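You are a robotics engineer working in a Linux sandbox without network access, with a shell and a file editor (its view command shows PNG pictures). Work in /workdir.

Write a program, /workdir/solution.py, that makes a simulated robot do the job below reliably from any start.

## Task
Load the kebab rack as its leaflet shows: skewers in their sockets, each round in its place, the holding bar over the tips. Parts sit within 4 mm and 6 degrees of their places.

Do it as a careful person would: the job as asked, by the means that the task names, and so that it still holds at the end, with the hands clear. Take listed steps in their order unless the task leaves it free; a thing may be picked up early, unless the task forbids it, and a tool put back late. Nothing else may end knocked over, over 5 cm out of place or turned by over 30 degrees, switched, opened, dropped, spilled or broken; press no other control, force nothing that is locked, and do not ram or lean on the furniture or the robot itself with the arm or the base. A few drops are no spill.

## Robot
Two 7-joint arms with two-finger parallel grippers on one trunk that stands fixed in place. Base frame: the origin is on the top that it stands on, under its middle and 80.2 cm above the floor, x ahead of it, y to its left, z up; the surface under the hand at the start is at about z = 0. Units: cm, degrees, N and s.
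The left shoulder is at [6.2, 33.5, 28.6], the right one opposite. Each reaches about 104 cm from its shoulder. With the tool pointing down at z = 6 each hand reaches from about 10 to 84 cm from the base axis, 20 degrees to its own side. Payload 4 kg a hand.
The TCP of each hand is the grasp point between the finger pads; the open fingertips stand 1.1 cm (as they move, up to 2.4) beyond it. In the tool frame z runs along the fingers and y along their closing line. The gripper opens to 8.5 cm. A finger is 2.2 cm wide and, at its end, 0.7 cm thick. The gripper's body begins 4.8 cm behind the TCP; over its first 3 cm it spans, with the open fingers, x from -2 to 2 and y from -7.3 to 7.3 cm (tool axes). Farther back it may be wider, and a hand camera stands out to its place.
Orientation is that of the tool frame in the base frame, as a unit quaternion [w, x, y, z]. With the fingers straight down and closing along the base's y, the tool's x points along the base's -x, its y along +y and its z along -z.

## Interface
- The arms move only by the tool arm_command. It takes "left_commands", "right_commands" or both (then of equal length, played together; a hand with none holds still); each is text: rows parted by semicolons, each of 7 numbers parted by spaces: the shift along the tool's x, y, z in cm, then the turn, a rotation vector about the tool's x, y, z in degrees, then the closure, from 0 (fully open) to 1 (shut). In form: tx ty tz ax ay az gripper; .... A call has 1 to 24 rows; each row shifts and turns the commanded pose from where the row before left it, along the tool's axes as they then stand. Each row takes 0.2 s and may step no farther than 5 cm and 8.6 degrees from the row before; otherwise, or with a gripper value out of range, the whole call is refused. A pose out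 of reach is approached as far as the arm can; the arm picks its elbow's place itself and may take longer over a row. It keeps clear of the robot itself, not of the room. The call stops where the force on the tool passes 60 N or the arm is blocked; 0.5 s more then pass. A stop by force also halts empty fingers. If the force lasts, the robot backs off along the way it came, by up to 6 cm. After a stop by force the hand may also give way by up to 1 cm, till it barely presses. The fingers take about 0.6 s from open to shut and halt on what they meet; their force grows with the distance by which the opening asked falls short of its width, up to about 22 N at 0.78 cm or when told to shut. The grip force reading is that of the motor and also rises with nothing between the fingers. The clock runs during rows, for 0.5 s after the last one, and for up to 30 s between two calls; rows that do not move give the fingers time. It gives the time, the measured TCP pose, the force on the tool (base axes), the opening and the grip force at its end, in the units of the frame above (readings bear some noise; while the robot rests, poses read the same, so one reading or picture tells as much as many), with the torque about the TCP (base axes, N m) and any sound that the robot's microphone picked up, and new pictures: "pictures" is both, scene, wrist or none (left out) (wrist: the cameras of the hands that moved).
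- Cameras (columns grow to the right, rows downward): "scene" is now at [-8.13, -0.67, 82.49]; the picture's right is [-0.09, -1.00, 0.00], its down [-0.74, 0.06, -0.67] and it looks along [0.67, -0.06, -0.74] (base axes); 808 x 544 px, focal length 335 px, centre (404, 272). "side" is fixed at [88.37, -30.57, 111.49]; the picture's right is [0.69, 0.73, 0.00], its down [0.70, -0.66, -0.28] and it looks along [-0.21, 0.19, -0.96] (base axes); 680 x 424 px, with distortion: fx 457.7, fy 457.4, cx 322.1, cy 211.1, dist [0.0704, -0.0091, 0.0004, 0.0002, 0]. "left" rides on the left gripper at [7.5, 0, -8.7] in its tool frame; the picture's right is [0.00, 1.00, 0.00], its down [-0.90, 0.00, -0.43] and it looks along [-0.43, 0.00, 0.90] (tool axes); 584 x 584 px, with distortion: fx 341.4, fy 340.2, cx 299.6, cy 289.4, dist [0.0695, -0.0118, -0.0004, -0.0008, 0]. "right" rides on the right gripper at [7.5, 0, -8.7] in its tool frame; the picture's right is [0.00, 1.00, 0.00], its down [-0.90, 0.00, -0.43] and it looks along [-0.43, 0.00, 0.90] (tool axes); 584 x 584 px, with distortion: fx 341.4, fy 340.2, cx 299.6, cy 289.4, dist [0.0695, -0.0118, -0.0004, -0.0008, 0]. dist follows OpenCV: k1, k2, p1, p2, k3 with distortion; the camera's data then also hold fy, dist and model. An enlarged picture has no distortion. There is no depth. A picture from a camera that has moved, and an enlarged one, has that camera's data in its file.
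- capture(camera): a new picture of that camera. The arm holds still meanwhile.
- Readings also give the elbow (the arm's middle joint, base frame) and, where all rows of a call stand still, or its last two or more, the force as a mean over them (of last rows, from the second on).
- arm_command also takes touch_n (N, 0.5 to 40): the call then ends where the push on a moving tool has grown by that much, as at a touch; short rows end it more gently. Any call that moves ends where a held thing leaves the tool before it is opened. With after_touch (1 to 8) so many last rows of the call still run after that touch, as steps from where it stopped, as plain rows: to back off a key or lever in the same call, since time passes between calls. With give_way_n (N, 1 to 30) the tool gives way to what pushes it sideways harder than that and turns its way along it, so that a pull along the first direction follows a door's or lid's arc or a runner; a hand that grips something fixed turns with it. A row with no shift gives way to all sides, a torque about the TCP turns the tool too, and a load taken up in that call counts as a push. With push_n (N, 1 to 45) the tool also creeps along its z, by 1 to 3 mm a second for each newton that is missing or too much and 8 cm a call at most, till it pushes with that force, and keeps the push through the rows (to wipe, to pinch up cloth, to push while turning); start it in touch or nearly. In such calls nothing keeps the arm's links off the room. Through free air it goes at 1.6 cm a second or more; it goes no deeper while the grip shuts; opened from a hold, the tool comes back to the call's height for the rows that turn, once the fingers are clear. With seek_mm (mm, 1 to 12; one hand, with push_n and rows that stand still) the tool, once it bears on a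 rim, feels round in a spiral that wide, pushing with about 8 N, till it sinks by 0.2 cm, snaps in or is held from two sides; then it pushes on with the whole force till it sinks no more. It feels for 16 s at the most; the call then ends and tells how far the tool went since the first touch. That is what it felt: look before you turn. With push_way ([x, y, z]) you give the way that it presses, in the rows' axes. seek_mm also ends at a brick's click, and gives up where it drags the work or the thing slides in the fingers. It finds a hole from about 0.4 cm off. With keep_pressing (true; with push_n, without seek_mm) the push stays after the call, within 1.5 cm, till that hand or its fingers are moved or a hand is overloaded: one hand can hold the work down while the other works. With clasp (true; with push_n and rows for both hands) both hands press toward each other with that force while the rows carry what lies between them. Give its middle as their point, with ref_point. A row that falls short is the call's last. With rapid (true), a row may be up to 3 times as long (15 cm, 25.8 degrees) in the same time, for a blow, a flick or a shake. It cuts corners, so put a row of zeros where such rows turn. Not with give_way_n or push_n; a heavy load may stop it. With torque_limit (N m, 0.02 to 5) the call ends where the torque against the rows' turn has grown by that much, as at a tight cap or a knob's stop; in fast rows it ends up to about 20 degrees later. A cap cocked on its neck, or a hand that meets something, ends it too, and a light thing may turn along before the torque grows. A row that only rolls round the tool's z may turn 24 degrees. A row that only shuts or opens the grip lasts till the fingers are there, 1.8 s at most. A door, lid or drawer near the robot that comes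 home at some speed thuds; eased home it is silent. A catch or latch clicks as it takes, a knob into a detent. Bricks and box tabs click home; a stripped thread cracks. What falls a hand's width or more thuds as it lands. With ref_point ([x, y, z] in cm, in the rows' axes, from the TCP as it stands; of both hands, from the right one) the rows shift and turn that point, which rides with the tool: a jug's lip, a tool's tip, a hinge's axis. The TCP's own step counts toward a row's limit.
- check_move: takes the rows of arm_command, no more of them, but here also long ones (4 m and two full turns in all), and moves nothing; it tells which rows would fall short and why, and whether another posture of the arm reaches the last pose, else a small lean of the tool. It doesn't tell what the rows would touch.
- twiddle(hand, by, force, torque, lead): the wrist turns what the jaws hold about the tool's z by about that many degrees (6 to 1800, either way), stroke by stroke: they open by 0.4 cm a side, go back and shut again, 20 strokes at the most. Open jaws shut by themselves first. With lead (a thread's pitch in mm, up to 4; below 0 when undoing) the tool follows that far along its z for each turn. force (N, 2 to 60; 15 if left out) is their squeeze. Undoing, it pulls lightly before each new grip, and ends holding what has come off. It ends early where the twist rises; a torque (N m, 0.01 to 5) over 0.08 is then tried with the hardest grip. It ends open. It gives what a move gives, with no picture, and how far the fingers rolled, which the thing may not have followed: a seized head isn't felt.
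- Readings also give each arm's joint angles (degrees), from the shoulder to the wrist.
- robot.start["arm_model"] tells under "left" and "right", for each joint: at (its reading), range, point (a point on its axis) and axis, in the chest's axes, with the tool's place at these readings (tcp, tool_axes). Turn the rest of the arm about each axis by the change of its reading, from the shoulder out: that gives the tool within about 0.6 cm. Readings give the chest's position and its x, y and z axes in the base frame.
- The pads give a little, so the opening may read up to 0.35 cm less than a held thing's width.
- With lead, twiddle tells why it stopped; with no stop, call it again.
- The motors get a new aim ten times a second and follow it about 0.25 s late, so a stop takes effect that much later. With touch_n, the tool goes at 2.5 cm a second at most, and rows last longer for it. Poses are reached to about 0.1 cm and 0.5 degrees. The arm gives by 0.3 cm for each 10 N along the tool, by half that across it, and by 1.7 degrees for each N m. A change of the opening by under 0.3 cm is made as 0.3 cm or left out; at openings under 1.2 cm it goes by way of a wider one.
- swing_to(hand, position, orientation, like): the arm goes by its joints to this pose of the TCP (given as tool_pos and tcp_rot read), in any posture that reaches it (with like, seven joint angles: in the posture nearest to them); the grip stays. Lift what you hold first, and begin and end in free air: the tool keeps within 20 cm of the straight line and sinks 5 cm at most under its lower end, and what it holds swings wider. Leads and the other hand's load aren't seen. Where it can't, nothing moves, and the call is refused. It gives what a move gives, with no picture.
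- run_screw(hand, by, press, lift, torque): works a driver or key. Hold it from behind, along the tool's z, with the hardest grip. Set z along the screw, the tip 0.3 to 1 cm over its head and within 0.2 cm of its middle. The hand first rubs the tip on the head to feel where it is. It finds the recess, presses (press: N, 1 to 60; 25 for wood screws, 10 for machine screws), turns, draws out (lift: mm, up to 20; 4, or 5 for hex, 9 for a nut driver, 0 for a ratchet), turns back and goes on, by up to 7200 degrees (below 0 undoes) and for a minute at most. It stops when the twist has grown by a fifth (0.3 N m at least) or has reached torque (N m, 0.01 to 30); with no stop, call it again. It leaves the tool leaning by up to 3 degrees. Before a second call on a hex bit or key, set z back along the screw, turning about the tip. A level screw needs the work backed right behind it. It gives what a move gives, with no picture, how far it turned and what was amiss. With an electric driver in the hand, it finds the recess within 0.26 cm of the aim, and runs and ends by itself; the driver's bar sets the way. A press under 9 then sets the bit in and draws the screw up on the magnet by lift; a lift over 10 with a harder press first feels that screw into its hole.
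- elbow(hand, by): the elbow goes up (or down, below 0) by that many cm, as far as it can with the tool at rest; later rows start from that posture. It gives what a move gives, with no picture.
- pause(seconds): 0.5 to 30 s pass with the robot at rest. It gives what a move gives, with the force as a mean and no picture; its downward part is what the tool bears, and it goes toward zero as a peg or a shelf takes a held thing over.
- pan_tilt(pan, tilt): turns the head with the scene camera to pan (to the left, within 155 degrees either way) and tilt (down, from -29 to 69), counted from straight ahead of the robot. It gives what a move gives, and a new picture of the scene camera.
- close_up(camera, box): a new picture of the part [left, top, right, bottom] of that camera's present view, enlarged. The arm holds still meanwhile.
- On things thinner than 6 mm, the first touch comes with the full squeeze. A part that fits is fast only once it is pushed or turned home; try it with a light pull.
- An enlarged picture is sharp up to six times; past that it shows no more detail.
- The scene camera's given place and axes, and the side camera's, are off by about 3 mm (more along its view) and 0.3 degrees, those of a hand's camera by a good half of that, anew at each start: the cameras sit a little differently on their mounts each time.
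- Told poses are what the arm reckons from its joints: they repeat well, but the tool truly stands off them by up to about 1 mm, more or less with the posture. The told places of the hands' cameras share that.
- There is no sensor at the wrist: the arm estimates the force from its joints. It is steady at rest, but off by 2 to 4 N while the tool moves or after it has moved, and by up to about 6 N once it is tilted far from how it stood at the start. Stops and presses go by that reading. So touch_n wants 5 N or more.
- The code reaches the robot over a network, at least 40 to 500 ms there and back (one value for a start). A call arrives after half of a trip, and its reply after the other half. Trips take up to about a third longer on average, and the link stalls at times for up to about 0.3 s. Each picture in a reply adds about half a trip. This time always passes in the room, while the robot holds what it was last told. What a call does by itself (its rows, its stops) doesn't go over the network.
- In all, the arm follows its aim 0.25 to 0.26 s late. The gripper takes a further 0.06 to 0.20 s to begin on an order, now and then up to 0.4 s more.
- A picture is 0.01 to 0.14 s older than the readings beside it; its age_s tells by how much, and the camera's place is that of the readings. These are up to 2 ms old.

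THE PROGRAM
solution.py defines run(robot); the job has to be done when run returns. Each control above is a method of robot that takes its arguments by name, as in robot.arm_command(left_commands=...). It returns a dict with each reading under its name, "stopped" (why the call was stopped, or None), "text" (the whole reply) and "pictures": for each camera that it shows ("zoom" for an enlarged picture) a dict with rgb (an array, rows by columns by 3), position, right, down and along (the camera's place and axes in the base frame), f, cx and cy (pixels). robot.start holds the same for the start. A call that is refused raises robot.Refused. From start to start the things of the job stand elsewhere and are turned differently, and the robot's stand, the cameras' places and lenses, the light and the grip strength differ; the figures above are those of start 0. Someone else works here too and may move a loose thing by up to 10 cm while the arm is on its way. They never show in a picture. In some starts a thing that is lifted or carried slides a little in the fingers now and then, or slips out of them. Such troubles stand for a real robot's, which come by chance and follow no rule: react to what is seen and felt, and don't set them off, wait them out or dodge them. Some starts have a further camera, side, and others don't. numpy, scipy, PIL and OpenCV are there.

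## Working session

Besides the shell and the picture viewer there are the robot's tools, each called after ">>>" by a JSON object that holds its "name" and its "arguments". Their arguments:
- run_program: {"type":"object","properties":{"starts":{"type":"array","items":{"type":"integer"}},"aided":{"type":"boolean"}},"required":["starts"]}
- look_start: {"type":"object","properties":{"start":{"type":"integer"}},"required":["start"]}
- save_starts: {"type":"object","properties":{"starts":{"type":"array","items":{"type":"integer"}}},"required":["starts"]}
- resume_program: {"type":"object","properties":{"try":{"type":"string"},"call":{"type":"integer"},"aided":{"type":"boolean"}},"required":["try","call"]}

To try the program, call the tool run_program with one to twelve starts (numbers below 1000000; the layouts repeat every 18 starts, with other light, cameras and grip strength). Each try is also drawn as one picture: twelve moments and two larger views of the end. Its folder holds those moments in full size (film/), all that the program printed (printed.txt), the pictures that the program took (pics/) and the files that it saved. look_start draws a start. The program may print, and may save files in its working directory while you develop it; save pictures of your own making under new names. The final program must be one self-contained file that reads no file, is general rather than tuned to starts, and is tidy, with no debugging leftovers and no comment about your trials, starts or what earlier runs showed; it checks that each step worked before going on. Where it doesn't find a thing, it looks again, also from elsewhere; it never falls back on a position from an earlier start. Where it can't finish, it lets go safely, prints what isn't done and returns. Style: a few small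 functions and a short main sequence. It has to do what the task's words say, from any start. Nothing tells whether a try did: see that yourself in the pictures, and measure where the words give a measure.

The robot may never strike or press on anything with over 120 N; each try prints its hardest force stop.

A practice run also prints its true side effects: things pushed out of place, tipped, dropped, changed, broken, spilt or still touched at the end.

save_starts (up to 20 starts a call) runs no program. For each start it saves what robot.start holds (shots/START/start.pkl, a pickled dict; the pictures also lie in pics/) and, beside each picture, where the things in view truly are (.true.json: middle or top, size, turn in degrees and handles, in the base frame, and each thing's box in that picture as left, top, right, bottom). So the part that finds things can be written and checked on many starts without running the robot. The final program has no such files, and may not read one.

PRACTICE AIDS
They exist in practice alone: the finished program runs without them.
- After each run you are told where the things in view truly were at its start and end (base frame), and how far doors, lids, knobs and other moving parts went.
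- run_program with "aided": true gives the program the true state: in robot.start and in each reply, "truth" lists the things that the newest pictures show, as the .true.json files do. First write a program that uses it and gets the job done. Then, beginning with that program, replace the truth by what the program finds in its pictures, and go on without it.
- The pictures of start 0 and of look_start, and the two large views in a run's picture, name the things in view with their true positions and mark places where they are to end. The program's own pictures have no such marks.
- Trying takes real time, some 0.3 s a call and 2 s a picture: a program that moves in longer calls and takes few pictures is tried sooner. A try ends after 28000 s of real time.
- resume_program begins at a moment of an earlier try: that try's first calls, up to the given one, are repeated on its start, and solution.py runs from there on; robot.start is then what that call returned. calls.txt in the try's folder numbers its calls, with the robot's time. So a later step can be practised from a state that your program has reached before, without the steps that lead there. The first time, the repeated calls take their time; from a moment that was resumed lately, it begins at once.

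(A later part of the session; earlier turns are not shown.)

>>> {"name": "run_program", "arguments": {"starts": [19,24,31,35], "aided": true}}

```text
start 19: the program ran to its end; ended at 434 s after 225 calls; force stops 0; side effects: none; picture: runs/019_start19/film.png
truly, at the start (base frame, cm): steel skewer middle [62.5, 21.0, 7.8], turned 90.0 degrees; steel skewer middle [62.5, 28.0, 7.8], turned 90.0 degrees; steel skewer middle [62.5, 35.0, 7.8], turned 90.0 degrees; corn round middle [56.0, -22.8, 2.2], turned 61.0 degrees; onion round middle [65.3, -30.5, 2.2], turned -109.0 degrees; zucchini round middle [37.7, -26.3, 2.2], turned 26.0 degrees; sausage round middle [64.3, -45.0, 2.2], turned -1.0 degrees; corn round middle [42.4, -18.4, 2.2], turned 78.0 degrees; sausage round middle [43.6, -10.9, 2.2], turned -6.0 degrees; zucchini round middle [65.5, -10.4, 2.2], turned -178.0 degrees; sausage round middle [56.4, -47.9, 1.9], turned 106.0 degrees; onion round middle [70.6, -38.4, 2.2], turned -15.0 degrees; holding bar middle [47.5, 28.0, 2.6], turned 90.0 degrees; kebab leaflet middle [19.9, 0.8, 13.3], turned 100.0 degrees; kebab rack middle [53.5, -2.0, 7.6], turned 90.0 degrees; blue prep board middle [54.0, -2.0, 1.7], turned 90.0 degrees
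truly, at the end (base frame, cm): steel skewer middle [59.1, 3.3, 3.0], turned 134.0 degrees; steel skewer middle [53.5, -2.0, 8.4], turned 49.0 degrees; steel skewer middle [51.4, 5.2, 2.8], turned -51.0 degrees; corn round middle [56.0, -22.8, 2.2], turned 61.0 degrees; onion round middle [53.4, -1.9, 5.6], turned -85.0 degrees; zucchini round middle [58.2, -7.8, 3.4], turned 160.0 degrees; sausage round middle [64.3, -45.0, 2.2], turned -1.0 degrees; corn round middle [47.8, -26.3, 2.2], turned 76.0 degrees; sausage round middle [51.0, -8.4, 3.1], turned -69.0 degrees; zucchini round middle [65.5, -10.4, 2.2], turned -178.0 degrees; sausage round middle [56.4, -48.0, 1.9], turned 107.0 degrees; onion round middle [58.0, -1.5, 3.4], turned 167.0 degrees; holding bar middle [47.9, 8.4, 3.3], turned 87.0 degrees; kebab rack middle [53.5, -2.0, 7.6], turned 90.0 degrees; blue prep board middle [54.0, -2.0, 1.7], turned 90.0 degrees; kebab leaflet middle [19.9, 0.8, 13.3], turned 100.0 degrees
[80] DROP skewer from [58.  5. 18.] [([58.8, 3.2, 3.1], 81)]
[145] DROP skewer from [53.  6. 19.] [([51.4, 5.2, 2.8], 89)]
[241] DROP corn from [ 43. -18.   5.] []
[265] DROP corn from [ 43. -18.  13.] []
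[290] DROP zucchini from [ 65. -10.  13.] []
[321] DROP sausage from [49. -8. 17.] [([51.4, -8.6, 3.1], 90)]
[362] DROP zucchini from [54. -5. 20.] [([58.5, -7.3, 3.6], 35)]
[394] DROP onion from [54.  1. 21.] [([53.4, -1.9, 5.6], 0), ([58.0, -1.5, 3.4], 156)]
[429] DROP bar from [51.  4. 20.] [([47.9, 8.4, 3.3], 3)]

start 24: the program ran to its end; ended at 509 s after 254 calls; force stops 0; side effects: none; picture: runs/019_start24/film.png
truly, at the start (base frame, cm): steel skewer middle [67.5, 36.0, 7.8], turned 90.0 degrees; steel skewer middle [67.5, 43.0, 7.8], turned 90.0 degrees; steel skewer middle [67.5, 50.0, 7.8], turned 90.0 degrees; corn round middle [58.1, -32.8, 2.0], turned -4.0 degrees; onion round middle [69.0, 19.3, 2.2], turned -145.0 degrees; zucchini round middle [68.6, -15.1, 2.2], turned 177.0 degrees; sausage round middle [58.4, -11.1, 2.2], turned -20.0 degrees; corn round middle [73.3, 9.9, 2.2], turned -67.0 degrees; sausage round middle [60.2, -20.7, 2.2], turned 87.0 degrees; zucchini round middle [44.0, -19.1, 2.2], turned -89.0 degrees; sausage round middle [71.4, -0.3, 2.2], turned 51.0 degrees; onion round middle [47.7, -7.1, 2.2], turned -119.0 degrees; holding bar middle [52.5, 43.0, 2.6], turned 90.0 degrees; kebab rack middle [58.5, 13.0, 7.6], turned 90.0 degrees; blue prep board middle [59.0, 13.0, 1.7], turned 90.0 degrees; kebab leaflet middle [28.3, 12.3, 13.3], turned 93.0 degrees
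truly, at the end (base frame, cm): steel skewer middle [59.6, 20.4, 2.3], turned -150.0 degrees; steel skewer middle [58.5, 13.0, 8.4], turned 59.0 degrees; steel skewer middle [61.5, 27.0, 3.0], turned 145.0 degrees; corn round middle [58.0, -15.1, 3.2], turned 9.0 degrees; onion round middle [61.5, 11.4, 2.6], turned -52.0 degrees; zucchini round middle [60.7, 1.7, 2.6], turned -135.0 degrees; sausage round middle [58.4, -11.1, 2.2], turned -20.0 degrees; corn round middle [68.8, 14.6, 2.2], turned -74.0 degrees; sausage round middle [60.3, -20.8, 2.2], turned 86.0 degrees; zucchini round middle [44.0, -19.1, 2.2], turned -89.0 degrees; sausage round middle [67.6, 0.8, 2.2], turned 83.0 degrees; onion round middle [58.4, 12.9, 5.6], turned -97.0 degrees; holding bar middle [63.7, 19.9, 3.2], turned 105.0 degrees; kebab rack middle [58.5, 13.0, 7.6], turned 90.0 degrees; blue prep board middle [59.0, 13.0, 1.7], turned 90.0 degrees; kebab leaflet middle [28.3, 12.3, 13.3], turned 93.0 degrees
[79] DROP skewer from [59. 10. 19.] [([60.0, 20.0, 2.3], 97)]
[141] DROP skewer from [60. 26. 19.] [([61.9, 26.7, 3.1], 79)]
[222] Trying again: the onion does not sit in its place.
[309] DROP corn from [64. 14. 21.] [([67.3, 14.2, 2.2], 0)]
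[349] DROP corn from [ 59. -15.  17.] [([58.0, -15.1, 3.2], 90)]
[386] DROP zucchini from [63.  2. 21.] [([60.7, 1.7, 2.6], 0)]
[428] DROP sausage from [65.  1. 14.] [([67.6, 0.8, 2.2], 0)]
[453] DROP zucchini from [ 43. -18.  12.] []
[475] DROP onion from [61. 11. 12.] []
[503] DROP bar from [61. 16. 20.] [([63.7, 19.9, 3.2], 167)]

start 31: the program ran to its end; ended at 499 s after 234 calls; force stops 0; side effects: none; picture: runs/019_start31/film.png
truly, at the start (base frame, cm): steel skewer middle [43.5, 30.7, 7.8], turned 135.0 degrees; steel skewer middle [38.5, 35.7, 7.8], turned 135.0 degrees; steel skewer middle [33.6, 40.7, 7.8], turned 135.0 degrees; corn round middle [63.9, 16.3, 2.2], turned 118.0 degrees; onion round middle [88.2, -8.9, 2.2], turned 133.0 degrees; zucchini round middle [81.0, -26.3, 2.2], turned 80.0 degrees; sausage round middle [89.3, -19.2, 2.2], turned 117.0 degrees; corn round middle [51.3, -7.4, 2.2], turned 42.0 degrees; sausage round middle [56.1, -10.6, 2.2], turned -47.0 degrees; zucchini round middle [70.0, -2.4, 2.2], turned 166.0 degrees; sausage round middle [61.4, -20.6, 2.2], turned -62.0 degrees; onion round middle [69.0, 9.2, 2.2], turned -20.0 degrees; holding bar middle [27.9, 25.1, 2.6], turned 135.0 degrees; kebab leaflet middle [29.3, -17.7, 13.3], turned 148.0 degrees; kebab rack middle [53.4, 8.1, 7.6], turned 135.0 degrees; blue prep board middle [53.7, 8.5, 1.7], turned 135.0 degrees
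truly, at the end (base frame, cm): steel skewer middle [58.2, 5.7, 2.3], turned -146.0 degrees; steel skewer middle [53.4, 8.2, 8.4], turned 34.0 degrees; steel skewer middle [46.9, 14.1, 2.3], turned 2.0 degrees; corn round middle [48.8, 6.3, 3.5], turned -37.0 degrees; onion round middle [62.1, 4.2, 2.6], turned -173.0 degrees; zucchini round middle [60.4, -2.0, 3.4], turned 135.0 degrees; sausage round middle [89.3, -19.2, 2.2], turned 117.0 degrees; corn round middle [55.2, 1.8, 2.6], turned 52.0 degrees; sausage round middle [55.7, -6.7, 2.2], turned -83.0 degrees; zucchini round middle [56.9, 5.9, 4.5], turned -178.0 degrees; sausage round middle [61.4, -20.6, 2.2], turned -62.0 degrees; onion round middle [53.4, 8.3, 5.6], turned 97.0 degrees; holding bar middle [46.5, 10.6, 4.3], turned 133.0 degrees; kebab rack middle [53.4, 8.1, 7.6], turned 135.0 degrees; blue prep board middle [53.7, 8.5, 1.7], turned 135.0 degrees; tea towel middle [58.7, -44.3, 2.3], its own corners [[67.0, -37.5, 0.3], [55.3, -34.6, 0.4], [59.8, -39.2, 6.1], [60.7, -64.4, 0.8]], 23% lying open
[81] DROP skewer from [57.  7. 19.] [([58.5, 4.5, 4.1], 71)]
[147] DROP skewer from [47. 16. 19.] [([47.2, 14.1, 2.3], 97)]
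[259] DROP corn from [50.  6. 21.] [([49.0, 6.6, 3.3], 160)]
[301] DROP corn from [55.  4. 20.] [([55.2, 1.8, 2.6], 0)]
[343] DROP zucchini from [50.  9. 20.] [([56.4, 5.3, 5.1], 59)]
[384] DROP sausage from [56. -5. 13.] [([55.7, -6.7, 2.2], 0)]
[417] DROP zucchini from [59. -1. 20.] [([60.4, -2.0, 3.4], 90)]
[450] DROP onion from [57.  6. 21.] [([62.1, 4.2, 2.6], 0)]
[494] DROP bar from [49.  8. 19.] [([46.5, 10.6, 4.3], 27)]

start 35: the program ran to its end; ended at 24 s after 11 calls; force stops 0; side effects: none; picture: runs/019_start35/film.png
truly, at the start (base frame, cm): steel skewer middle [67.5, 16.0, 7.8], turned 90.0 degrees; steel skewer middle [67.5, 23.0, 7.8], turned 90.0 degrees; steel skewer middle [67.5, 30.0, 7.8], turned 90.0 degrees; corn round middle [42.7, -15.3, 2.2], turned -25.0 degrees; onion round middle [59.8, -37.8, 2.2], turned 21.0 degrees; zucchini round middle [59.9, -28.4, 2.2], turned -6.0 degrees; sausage round middle [68.1, -27.7, 2.2], turned 13.0 degrees; corn round middle [72.4, -35.2, 2.2], turned -91.0 degrees; sausage round middle [69.0, -15.1, 2.2], turned -47.0 degrees; zucchini round middle [53.0, -26.8, 2.2], turned 125.0 degrees; sausage round middle [45.1, -31.7, 2.2], turned -12.0 degrees; onion round middle [44.0, -24.4, 2.2], turned 178.0 degrees; holding bar middle [52.5, 23.0, 2.6], turned 90.0 degrees; kebab leaflet middle [26.0, -3.1, 13.3], turned 92.0 degrees; kebab rack middle [58.5, -7.0, 7.6], turned 90.0 degrees; blue prep board middle [59.0, -7.0, 1.7], turned 90.0 degrees
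truly, at the end (base frame, cm): steel skewer middle [67.5, 16.0, 7.8], turned 90.0 degrees; steel skewer middle [67.5, 23.0, 7.8], turned 90.0 degrees; steel skewer middle [67.5, 30.0, 7.8], turned 90.0 degrees; corn round middle [42.7, -15.3, 2.2], turned -25.0 degrees; onion round middle [59.8, -37.8, 2.2], turned 21.0 degrees; zucchini round middle [59.9, -28.4, 2.2], turned -6.0 degrees; sausage round middle [68.1, -27.7, 2.2], turned 13.0 degrees; corn round middle [72.4, -35.2, 2.2], turned -91.0 degrees; sausage round middle [69.0, -15.1, 2.2], turned -47.0 degrees; zucchini round middle [53.0, -26.8, 2.2], turned 125.0 degrees; sausage round middle [45.1, -31.7, 2.2], turned -12.0 degrees; onion round middle [44.0, -24.4, 2.2], turned 178.0 degrees; holding bar middle [52.5, 23.0, 2.6], turned 90.0 degrees; tea towel middle [25.2, -47.9, 2.3], its own corners [[35.9, -48.9, 0.3], [29.6, -38.6, 0.4], [29.6, -45.0, 6.1], [12.4, -63.4, 0.8]], 23% lying open
[23] Traceback (most recent call last):
  File "solution.py", line 917, in run
    try: _run(_Spy(robot))
         ~~~~^^^^^^^^^^^^^
  File "solution.py", line 938, in _run
    bench.find_board(); bench.survey(bench.wanted); D=[]
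    ~~~~~~~~~~~~~~~~^^
  File "solution.py", line 482, in find_board
    raise Mishap("the board is not in sight")
<run_path>.Mishap: the board is not in sight
```

```bash
cd /workdir && ls && wc -l src/*.py && cat mk.sh ed.py lg.sh && cat src/a_shapes.py src/b_view.py
```

```text
dev.py
ed.py
fake.py
geo.py
lg.sh
lib0.py
log.txt
logstat.py
mk.sh
mont.py
old
pics
runs
shots
show.py
solution.py
src
start0
t1.py
t2.py
t3.py
t4.py
t5.py
t6.py
t7.py
t8.py
t9.py
tab.py
v
x_drop.py
  180 src/a_shapes.py
  183 src/b_view.py
   87 src/c_arm.py
  186 src/d_bench.py
  216 src/e_steps.py
   67 src/z_debug.py
  919 total
#!/bin/sh
cd /workdir
if [ "$1" = final ]; then cat src/[a-y]_*.py > solution.py; else cat src/*.py > solution.py; fi
python -c "import solution" && wc -l solution.py
def sub(p,*pairs):
    p='/workdir/src/'+p; s=open(p).read()
    for a,b in pairs:
        assert s.count(a)==1,(p,a,s.count(a))
        s=s.replace(a,b)
    open(p,'w').write(s)
def cut(p,a,b,new):
    p='/workdir/src/'+p; s=open(p).read(); i=s.index(a); j=s.index(b,i+1) if b else len(s)
    open(p,'w').write(s[:i]+new+s[j:])
#!/bin/sh
# lg.sh run from to
grep -v " spot " runs/$1/log.txt | sed -e 's/; the commanded pose.*\] \[\([0-9]*\.[0-9]*, [-0-9.]*, [-0-9.]*\] \[\)/ [\1/' -e 's/the force on the tool changed by as much as was asked/TOUCH/' -e 's/arm_command //' -e 's/  */ /g' -e 's/\[ /[/g' | awk -F'[[|]' -v a=$2 -v b=$3 '$2>=a && $2<=b' | cut -c1-190
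"""Loads the kebab rack: three skewers, nine rounds in the leaflet's order, then the holding bar.

Lengths are cm, angles degrees, poses 4 x 4 matrices. Every thing is a set of upright prisms in its own frame;
the same prisms give its edges in a picture, what it hides, and the room that it takes.
"""
from collections import Counter, namedtuple
from contextlib import suppress
from itertools import product
from operator import itemgetter

import cv2
import numpy as np
from scipy.spatial import cKDTree
from scipy.spatial.transform import Rotation

# The leaflet, from the bottom up, and from left to right for one who faces the rack's front.
LAYERS = (("corn", "onion", "zucchini"), ("sausage", "corn", "sausage"), ("zucchini", "sausage", "onion"))
SOCKETS, POSTS = (-7.0, 0.0, 7.0), (-12.8, 12.8)
BOARD_Z, TRAY_Z = 1.0, 1.6
LOOK = 8.0  # how far above a grasp the hand looks at the thing
ROUNDS = {"corn": (2.22, 1.35), "onion": (2.15, 1.93), "zucchini": (2.04, 1.92), "sausage": (1.74, 1.63)}  # radii of rim and core
COLOURS = {"sausage": (-8, 17, 0.3), "wood": (8, 32, 0.3), "corn": (34, 54, 0.45), "zucchini": (58, 160, 0.2),
           "board": (190, 235, 0.16), "onion": (280, 348, 0.15)}  # hue from, hue to, least saturation
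SURE = {"rack": 0.16, "skewer": 0.25, "bar": 0.3, **dict.fromkeys(ROUNDS, 0.3)}  # least score of a true match
UP = np.array([0.0, 0.0, 1.0])
Thing = namedtuple("Thing", "kind pose")
Plan = namedtuple("Plan", "arm thing twist grip goal drop direct")
first = itemgetter(0)


class Mishap(Exception):
    """A step did not work out."""


def unit(v):
    return v / np.maximum(np.linalg.norm(v, axis=-1, keepdims=True), 1e-9)


def wrap(angle):
    return (angle + 180) % 360 - 180


def azimuth(v):
    return np.degrees(np.arctan2(v[1], v[0]))


def frame(origin=(0, 0, 0), turn=(0, 0, 0)):
    pose = np.eye(4)
    pose[:3, :3], pose[:3, 3] = Rotation.from_rotvec(turn, degrees=True).as_matrix(), origin
    return pose


def spin(angle):
    return frame(turn=angle * UP)


def turn_of(pose):
    return Rotation.from_matrix(pose[:3, :3]).as_rotvec(degrees=True)


def apply(pose, points):
    return np.asarray(points, float) @ pose[:3, :3].T + pose[:3, 3]


def raised(pose, by):
    return frame(by * UP) @ pose


def apart(a, b):
    return np.linalg.norm(a[:2, 3] - b[:2, 3])


def between(a, b):
    """The pose b as seen from the pose a."""
    return np.linalg.inv(a) @ b


def tube(radius, low, high, y=0.0):
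    return 0, y, radius, radius, radius, low, high


def block(x0, x1, y0, y1, low, high, corner=0.0):
    return (x0 + x1) / 2, (y0 + y1) / 2, abs(x1 - x0) / 2, abs(y1 - y0) / 2, corner, low, high


def marks(radii, z, ys=(0.0,)):
    return [tube(radius, face, face, y) for radius in radii for face in (-z, z) for y in ys]


SHAPES = {kind: [tube(rim, -1.2, 1.2), *marks([*core, 0.4], 1.2)] for kind, (rim, *core) in ROUNDS.items()}
SHAPES["skewer"] = [tube(0.3, -2.6, 9.8), tube(1.39, -0.2, 0.2), tube(0.3, 9.8, 9.8), tube(0.1, 11, 11)]
SHAPES["held up"] = [*SHAPES["skewer"], tube(1.3, -2.6, -0.2)]
SHAPES["bar"] = [block(-1.3, 1.3, -14, 14, -0.4, 0.4), *marks([0.44], 0.4, SOCKETS), *marks([0.38], 0.4, POSTS)]
SHAPES["rack"] = [block(-6, 6, -15, 15, 2.2, 2.2, corner=2.0),
                  *(tube(*size, y) for y in SOCKETS for size in ((0.9, 1.6, 4.0), (0.425, 4.0, 4.0))),
                  *(tube(*size, y) for y in POSTS for size in ((0.6, 1.6, 12.6), (0.32, 12.6, 13.6), (0.17, 14.1, 14.1)))]


THICKNESS = {"skewer": 0.6, "bar": 2.6, "corn": 4.2, "onion": 4.15, "zucchini": 3.95, "sausage": 3.35}
SLOTS = [*(("skewer", frame((0, y, 4.2))) for y in SOCKETS),
         *((kind, frame((0, y, 5.6 + 2.4 * level))) for level, layer in enumerate(LAYERS) for y, kind in zip(SOCKETS, layer)),
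         ("bar", frame((0, 0, 13.0)))]

HOLE = [tube(0.47, 1.2, 1.2), tube(0.37, 1.1, 1.1)]  # the chamfered mouth of a round

# pad: where the thing sits along the tool. width: the opening on the way down. near: the height over the grasp from which
# the hand feels its way. angles: the turns under which the thing is the same. grips: each a height on the thing and a lean
# with which it can be placed; odd_grips can only put it down. lying: its pose on the board. hover, entry: its height when
# it is measured over the rack, and when it first meets it. aside: see hover_over. give: how far off it still goes on.
Handling = namedtuple("Handling", "pad width near angles grips odd_grips lying hover entry aside give")
HANDLING = {kind: Handling(1.3, THICKNESS[kind] + 1.8, 3, range(0, 360, 10), [(0.7, lean) for lean in (25, 32, 17)],
                           [(0.4, lean) for lean in (0, -45, 45, -25, -70, -90)], frame(2.2 * UP), 18.4, 16.4, (-3.5, 0), 0.3)
            for kind in ROUNDS}
HANDLING["skewer"] = Handling(0.8, 2.4, 6, range(0, 360, 10), [*product([7.4], (0, 10, -10, 17)), *product((3, 5, 7), [-45])],
                              list(product((2, 4, 6, 8), (-90, -70, -115))), frame(2.4 * UP, (96.7, 0, 0)),
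                              11.2, 6.6, (-1.5, 0), 0.13)
HANDLING["bar"] = Handling(1.6, 4.6, 2.5, (0, 180), [(0, lean) for lean in (0, 10, -10, 20, -20)], [], frame(1.4 * UP),
                           18.2, 15.6, (0, 3), 0.18)


def hand_shape(width):
    """Pads, fingers, links, body, wrist and camera, in the tool frame."""
    w = width / 2
    finger = [(1.15, w, w + 0.8, -1.4, 2.4), (1.2, w + 0.6, w + 1.5, -1.4, 1.3), (1.6, w, w + 3.4, -4.8, -0.8),
              (2.0, w, 7.4, -4.8, -3.0)]
    return [*(block(-x, x, side * y0, side * y1, z0, z1) for x, y0, y1, z0, z1 in finger for side in (-1, 1)),
            block(-2, 2, -7.4, 7.4, -9.8, -4.7), tube(3.8, -14, -9.7), tube(4.7, -36, -14),
            block(-5.6, -2.8, -1.6, 1.6, -14, -8.1), block(3.8, 10.1, -1.6, 1.6, -12, -8.1),
            block(3, 8.2, -4.7, 4.7, -21, -13)]


def corners(shape):
    return np.array([corner for cx, cy, hx, hy, _, low, high in shape
                     for corner in product((cx - hx, cx + hx), (cy - hy, cy + hy), (low, high))])


def distance(shape, pose, points):
    """Each point's distance from the shape at this pose; below 0 inside."""
    cx, cy, hx, hy, corner, low, high = np.float32(shape).reshape(-1, 7).T
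    x, y, z = np.moveaxis(((points - pose[:3, 3]) @ pose[:3, :3]).astype(np.float32)[..., None], -2, 0)
    x, y, z = abs(x - cx) - hx + corner, abs(y - cy) - hy + corner, np.maximum(low - z, z - high)
    flat = np.hypot(np.maximum(x, 0), np.maximum(y, 0)) + np.minimum(np.maximum(x, y), 0) - corner
    return (np.hypot(np.maximum(flat, 0), np.maximum(z, 0)) + np.minimum(np.maximum(flat, z), 0)).min(-1, initial=99)


def perimeter(prism):
    """Points round a prism's section, and the outward direction at each."""
    cx, cy, hx, hy, corner = prism[:5]
    points, normals = [], []
    for quarter, (sx, sy) in enumerate(((1, 1), (-1, 1), (-1, -1), (1, -1))):
        start = np.array([sx * (hx - corner), sy * (hy - corner), 0])
        end = np.array([-sy * (hx - corner), sx * (hy - corner), 0])
        arc = (np.arange(n := int(np.ceil(5 * np.sqrt(corner)))) + 0.5) / max(n, 1)
        side = (np.arange(n := int(np.ceil(np.linalg.norm(end - start)))) + 0.5) / max(n, 1)
        angle = (quarter + np.r_[arc, np.ones(n)]) * np.pi / 2
        normals.append(np.stack([np.cos(angle), np.sin(angle), 0 * angle], 1))
        points.append(start + np.r_[0 * arc, side][:, None] * (end - start) + corner * normals[-1])
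    return np.vstack(points) + [cx, cy, 0], np.vstack(normals)


def surface(shape):
    return np.vstack([perimeter(prism)[0] + z * UP for prism in shape
                      for z in np.linspace(*prism[5:], int(np.ceil(prism[6] - prism[5])) + 1)])


def outline(shape, eye):
    """Points on the shape's rims and flanks as seen from the eye, and the edge's direction at each."""
    points, ways = [], []
    for prism in shape:
        rim, normal = perimeter(prism)
        low, high = prism[5:]
        for z in {low, high} if low == high or prism[2] > 0.35 else ():
            points.append(rim + z * UP)
            ways.append(np.cross(UP, normal))
        if prism[2] == prism[4] < np.hypot(*(eye[:2] - prism[:2])):
            heights = np.arange(low + 0.2, high, 0.5)[:, None] * UP
            for side in (-1, 1):
                points.append([*prism[:2], 0] + side * prism[4] * unit(np.cross(UP, eye - [*prism[:2], 0])) + heights)
                ways.append(0 * heights + UP)
    return np.vstack(points), np.vstack(ways)


def attitudes(kind):
    """The ways in which a thing can lie on the board, the usual one first."""
    def tipped(z, tilt, step):
        return [frame(z * UP, tilt * spin(direction)[:3, 0]) for direction in range(0, 180 if tilt == 90 else 360, step)]

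    if kind == "skewer":
        return [frame(3.6 * UP), *tipped(2.4, 96.7, 4), *tipped(2.4, 84, 4)]
    if kind in ROUNDS:
        rim = ROUNDS[kind][0]
        return [frame(2.2 * UP), *(pose for tilt in (20, 33, 60, 90) for pose in
                                   tipped(BOARD_Z + rim * np.sin(np.radians(tilt)) + 1.2 * np.cos(np.radians(tilt)), tilt, 20))]
    return [raised(spin(angle), 2.6 * (kind == "bar")) for angle in range(-90, 90, 3)]


def resting(kind, pose):
    """The shape of a loose thing, with the holder under a standing skewer."""
    return SHAPES["held up" if kind == "skewer" and pose[2, 2] > 0.9 else kind]


def slack(kind, pose):
    """How far a fit may shift a thing that lies about along its axes, and turn it about them."""
    tilt = 2 if kind == "bar" else 0.01 if abs(pose[2, 2]) > 0.99 else 5
    return np.array([0.4, 0.4, 0.05 if kind in ROUNDS and tilt < 1 else 0.3, tilt, tilt, 2 if kind in ("bar", "rack") else 0.01])


def play(kind):
    """The same for a thing between the fingers, which close along its x."""
    return np.array([0.25, 0.6, 0.4, *{"skewer": (5, 1, 0.01), "bar": (3, 1.5, 1)}.get(kind, (0.01, 0.01, 0.01))])


def grid(half_x, half_y, step):
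    return np.array([(x, y, 0) for x in np.arange(-half_x, half_x + 0.01, step) for y in np.arange(-half_y, half_y + 0.01, step)])


class View:
    """A picture, and the means to find a shape in it by its edges. hiding: shapes and poses that block the view."""

    def __init__(self, picture, hiding=()):
        self.camera, self.hiding = picture, list(hiding)
        self.eye = np.array(picture["position"], float)
        self.axes = np.array([picture["right"], picture["down"], picture["along"]], float)
        self.size = np.array(picture["rgb"].shape[1::-1])
        rgb = cv2.GaussianBlur(picture["rgb"].astype(np.float32) / 255, (0, 0), 0.8)
        hue, saturation, value = cv2.split(cv2.cvtColor(rgb, cv2.COLOR_RGB2HSV))
        exposed = (value > 0.08) & (rgb[..., 1] < 0.95)
        self.masks = {name: np.float32(((hue - low) % 360 < high - low) & (saturation > least) & exposed)
                      for name, (low, high, least) in COLOURS.items()}
        self.masks["steel"] = 1 - self.masks["board"] - self.masks["wood"]
        self.slope = gx, gy = [cv2.Sobel(rgb, -1, *way, scale=1 / 8) for way in ((1, 0), (0, 1))]
        self.tensor = np.dstack([(gx * gx - gy * gy).sum(2), 2 * (gx * gy).sum(2), (gx * gx + gy * gy).sum(2)])
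        self.grain = 4 * np.percentile(self.tensor[..., 2], 30) + 2e-4

    def project(self, points):
        c, local = self.camera, ((points - self.eye) @ self.axes.T).astype(np.float32)
        x, y = (local[..., i] / np.maximum(local[..., 2], 0.1) for i in (0, 1))
        if "dist" in c:
            (k1, k2, p1, p2, _), r2 = map(float, c["dist"]), np.minimum(x * x + y * y, 3)
            gain = 1 + r2 * (k1 + k2 * r2) + 2 * (p1 * y + p2 * x)
            x, y = x * gain + p2 * r2, y * gain + p1 * r2
        return np.stack([c["cx"] + c["f"] * x, c["cy"] + c.get("fy", c["f"]) * y], -1)

    def pixels(self, length, pose):
        return length * self.camera["f"] / np.linalg.norm(pose[:3, 3] - self.eye)

    @staticmethod
    def sample(image, uv):
        flat = np.resize(uv.astype(np.float32) - 0.5, (uv.size // 2000 + 1, 1000, 2))
        values = cv2.remap(image, flat, None, cv2.INTER_LINEAR).reshape(-1, *image.shape[2:])
        return values[:uv.size // 2].reshape(uv.shape[:-1] + image.shape[2:])

    def shows(self, points, hiding):
        """Which points lie in the picture and behind none of the hiding shapes."""
        uv, sight = self.project(points), self.eye - points
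        seen = np.all((uv > 4) & (uv < self.size - 4), 1)
        reach = np.minimum(np.linalg.norm(sight, axis=1, keepdims=True) - 4, 30) * unit(sight)
        for shape, pose in hiding:
            rays = points[seen, None] + reach[seen, None] * np.linspace(0.1, 1, 60)[:, None] ** 2
            seen[seen] = distance([prism for prism in shape if prism[5] < prism[6]], pose, rays).min(1) > -0.02
        return seen

    def visible(self, shape, pose, hiding):
        coarse = [prism for prism in shape if self.pixels(prism[2], raised(pose, prism[6])) > 1.3]
        points, ways = outline(coarse, apply(np.linalg.inv(pose), self.eye))
        seen = self.shows(apply(pose, points), [(shape, pose), *hiding])
        return points[seen], ways[seen]

    def trace(self, points, ways):
        """Where edge points fall in the picture, and the edge's normal there."""
        uv = self.project(points)
        return uv, unit(self.project(points + 0.1 * ways) - uv)[..., ::-1] * np.float32([1, -1])

    def agreement(self, tensor, uv, normal, weight=1.0):
        """The share of an outline that edges bear out, counting most the direction in which they do so least."""
        (a, b, power), (x, y) = np.moveaxis(self.sample(tensor, uv), -1, 0), np.moveaxis(normal, -1, 0)
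        along = weight * (a * (x * x - y * y) + 2 * b * x * y) / (power + self.grain)
        across = np.swapaxes(normal, -1, -2)
        shares = np.linalg.solve(across @ normal + 0.5 * np.eye(2), across * along[..., None, :] @ normal)
        mean = np.trace(shares, axis1=-1, axis2=-2) / 2
        return mean - 0.7 * np.sqrt(np.maximum(mean ** 2 - np.linalg.det(shares), 0))

    def search(self, kind, poses, places):
        """The agreement of each pose (rows), shifted to each place (columns)."""
        middle = frame(places[np.linalg.norm(places - places.mean(0), axis=1).argmin()])
        tensor = cv2.GaussianBlur(self.tensor, (0, 0), max(1.0, self.pixels(0.22, middle)))
        scores = np.zeros((len(poses), len(places)))
        for row, pose in zip(scores, poses):
            points, ways = self.visible(resting(kind, pose), middle @ pose, ())
            few = slice(None, None, len(points) // 60 + 1)
            if len(points):
                row[:] = self.agreement(tensor, *self.trace(apply(pose, points[few]) + places[:, None], ways[few] @ pose[:3, :3].T))
        return scores

    def nearest_edges(self, uv, normal, reach):
        """The offset along each normal of the likeliest edge within reach, and its clearness."""
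        offsets = np.linspace(-reach, reach, int(2 * reach) + 3)
        gx, gy = (self.sample(g, uv[:, None] + offsets[:, None] * normal[:, None]) for g in self.slope)
        steep = np.linalg.norm(gx * normal[:, None, :1] + gy * normal[:, None, 1:], axis=2)
        before, here, after = steep[:, :-2], steep[:, 1:-1], steep[:, 2:]
        clear = (here > before) * (here >= after) * here / (here + np.sqrt(self.grain))
        peak = (after - before) / np.maximum(4 * here - 2 * before - 2 * after, 1e-6) * (offsets[1] - offsets[0])
        best = np.arange(len(uv)), (clear * np.exp(-(offsets[1:-1] / reach) ** 2)).argmax(1)
        return np.clip((offsets[1:-1] + peak)[best], -reach, reach), clear[best]

    def settle(self, points, ways, pose, slack, change):
        """Draws an outline, at pose and moved by change, onto the picture's edges; gives the score and the change."""
        stiffness = np.diag(slack ** -2.0)
        for reach in np.geomspace(max(3, self.pixels(0.4, pose)), max(2.5, self.pixels(0.15, pose)), 6):
            now = pose @ frame(change[:3], change[3:])
            uv, normal = self.trace(apply(now, points), ways @ now[:3, :3].T)
            offset, clear = self.nearest_edges(uv, normal, reach)
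            motions = [*np.eye(3)[:, None] + 0 * points, *np.cross(np.radians(np.eye(3))[:, None], points)]
            slope = ((self.project(apply(now, points + 0.1 * np.array(motions))) - uv) * normal).sum(2) / 0.1
            step = np.zeros(6)
            for scale in np.geomspace(reach, reach / 3, 4):
                hold = clear / (1 + ((offset - step @ slope) / scale) ** 2) ** 2
                step = np.linalg.solve(slope * hold @ slope.T + stiffness, slope * hold @ offset - stiffness @ change)
            change = change + step
        return self.agreement(self.tensor, uv, normal, hold) - 0.005 * change @ stiffness @ change, change

    def fit(self, shape, pose, slack, tries=12):
        """The score (about 0.3 to 0.8 where the shape is there) and pose of the best match near pose."""
        starts = np.random.default_rng(0).uniform(-1, 1, (tries, 6)) * slack * np.linspace(0, 1, tries)[:, None]
        for _ in range(2):
            points, ways = self.visible(shape, pose @ frame(starts[0][:3], starts[0][3:]), self.hiding)
            if len(points) < 15:
                return 0.0, pose
            score, *starts = max((self.settle(points, ways, pose, slack, start) for start in starts), key=first)
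        return score, pose @ frame(starts[0][:3], starts[0][3:])

    def tint(self, kind, pose):
        """How much of a round at this pose has this kind's colour."""
        return self.sample(self.masks[kind], self.project(apply(pose, surface([tube(r, -1, 1) for r in (1, 1.8)])))).mean()

    def locate(self, kind, poses, near, reach):
        """The score and pose of a thing within reach of that point that lies in one of these poses."""
        places = grid(reach, reach, 0.33) + near * (1 - UP)
        scores, found = self.search(kind, poses, places), []
        for i in {0, *scores.max(1).argsort()[-5:]}:
            pose = frame(places[scores[i].argmax()]) @ poses[i]
            score, pose = self.fit(resting(kind, pose), pose, slack(kind, pose), tries=4)
            found.append((score * (1.15 if i == 0 else 1), pose))
        return max(found, key=first)

    def spot(self, kind, poses, places):
        """The scores and poses of the things of this kind that show at these places."""
        uv, blur = self.project(places + 2.6 * UP), self.pixels(0.8, frame(places.mean(0)))
        tint, busy = (self.sample(cv2.GaussianBlur(image, (0, 0), blur), uv)
                      for image in (self.masks.get(kind, self.masks["steel"]), self.tensor[..., 2]))
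        places = places[(tint > 0.05) & (busy > self.grain)]
        places = places[self.shows(places + 2.6 * UP, self.hiding)]
        scores, found = self.search(kind, poses, places).max(0) if len(places) else np.zeros(1), []
        while len(found) < 6 and scores.max() > SURE[kind]:
            peak = places[scores.argmax()]
            scores[np.linalg.norm(places - peak, axis=1) < 3] = 0
            found.append(self.locate(kind, poses, peak, 1.0))
        return [(score, pose) for score, pose in found if score > SURE[kind]
                and (kind not in ROUNDS or kind == max(ROUNDS, key=lambda other: self.tint(other, pose)))]

    def box(self, points):
        uv = self.project(points)
        return [int(edge) for edge in (*np.clip(uv.min(0), 0, self.size - 20), *np.clip(uv.max(0), 20, self.size))]
```

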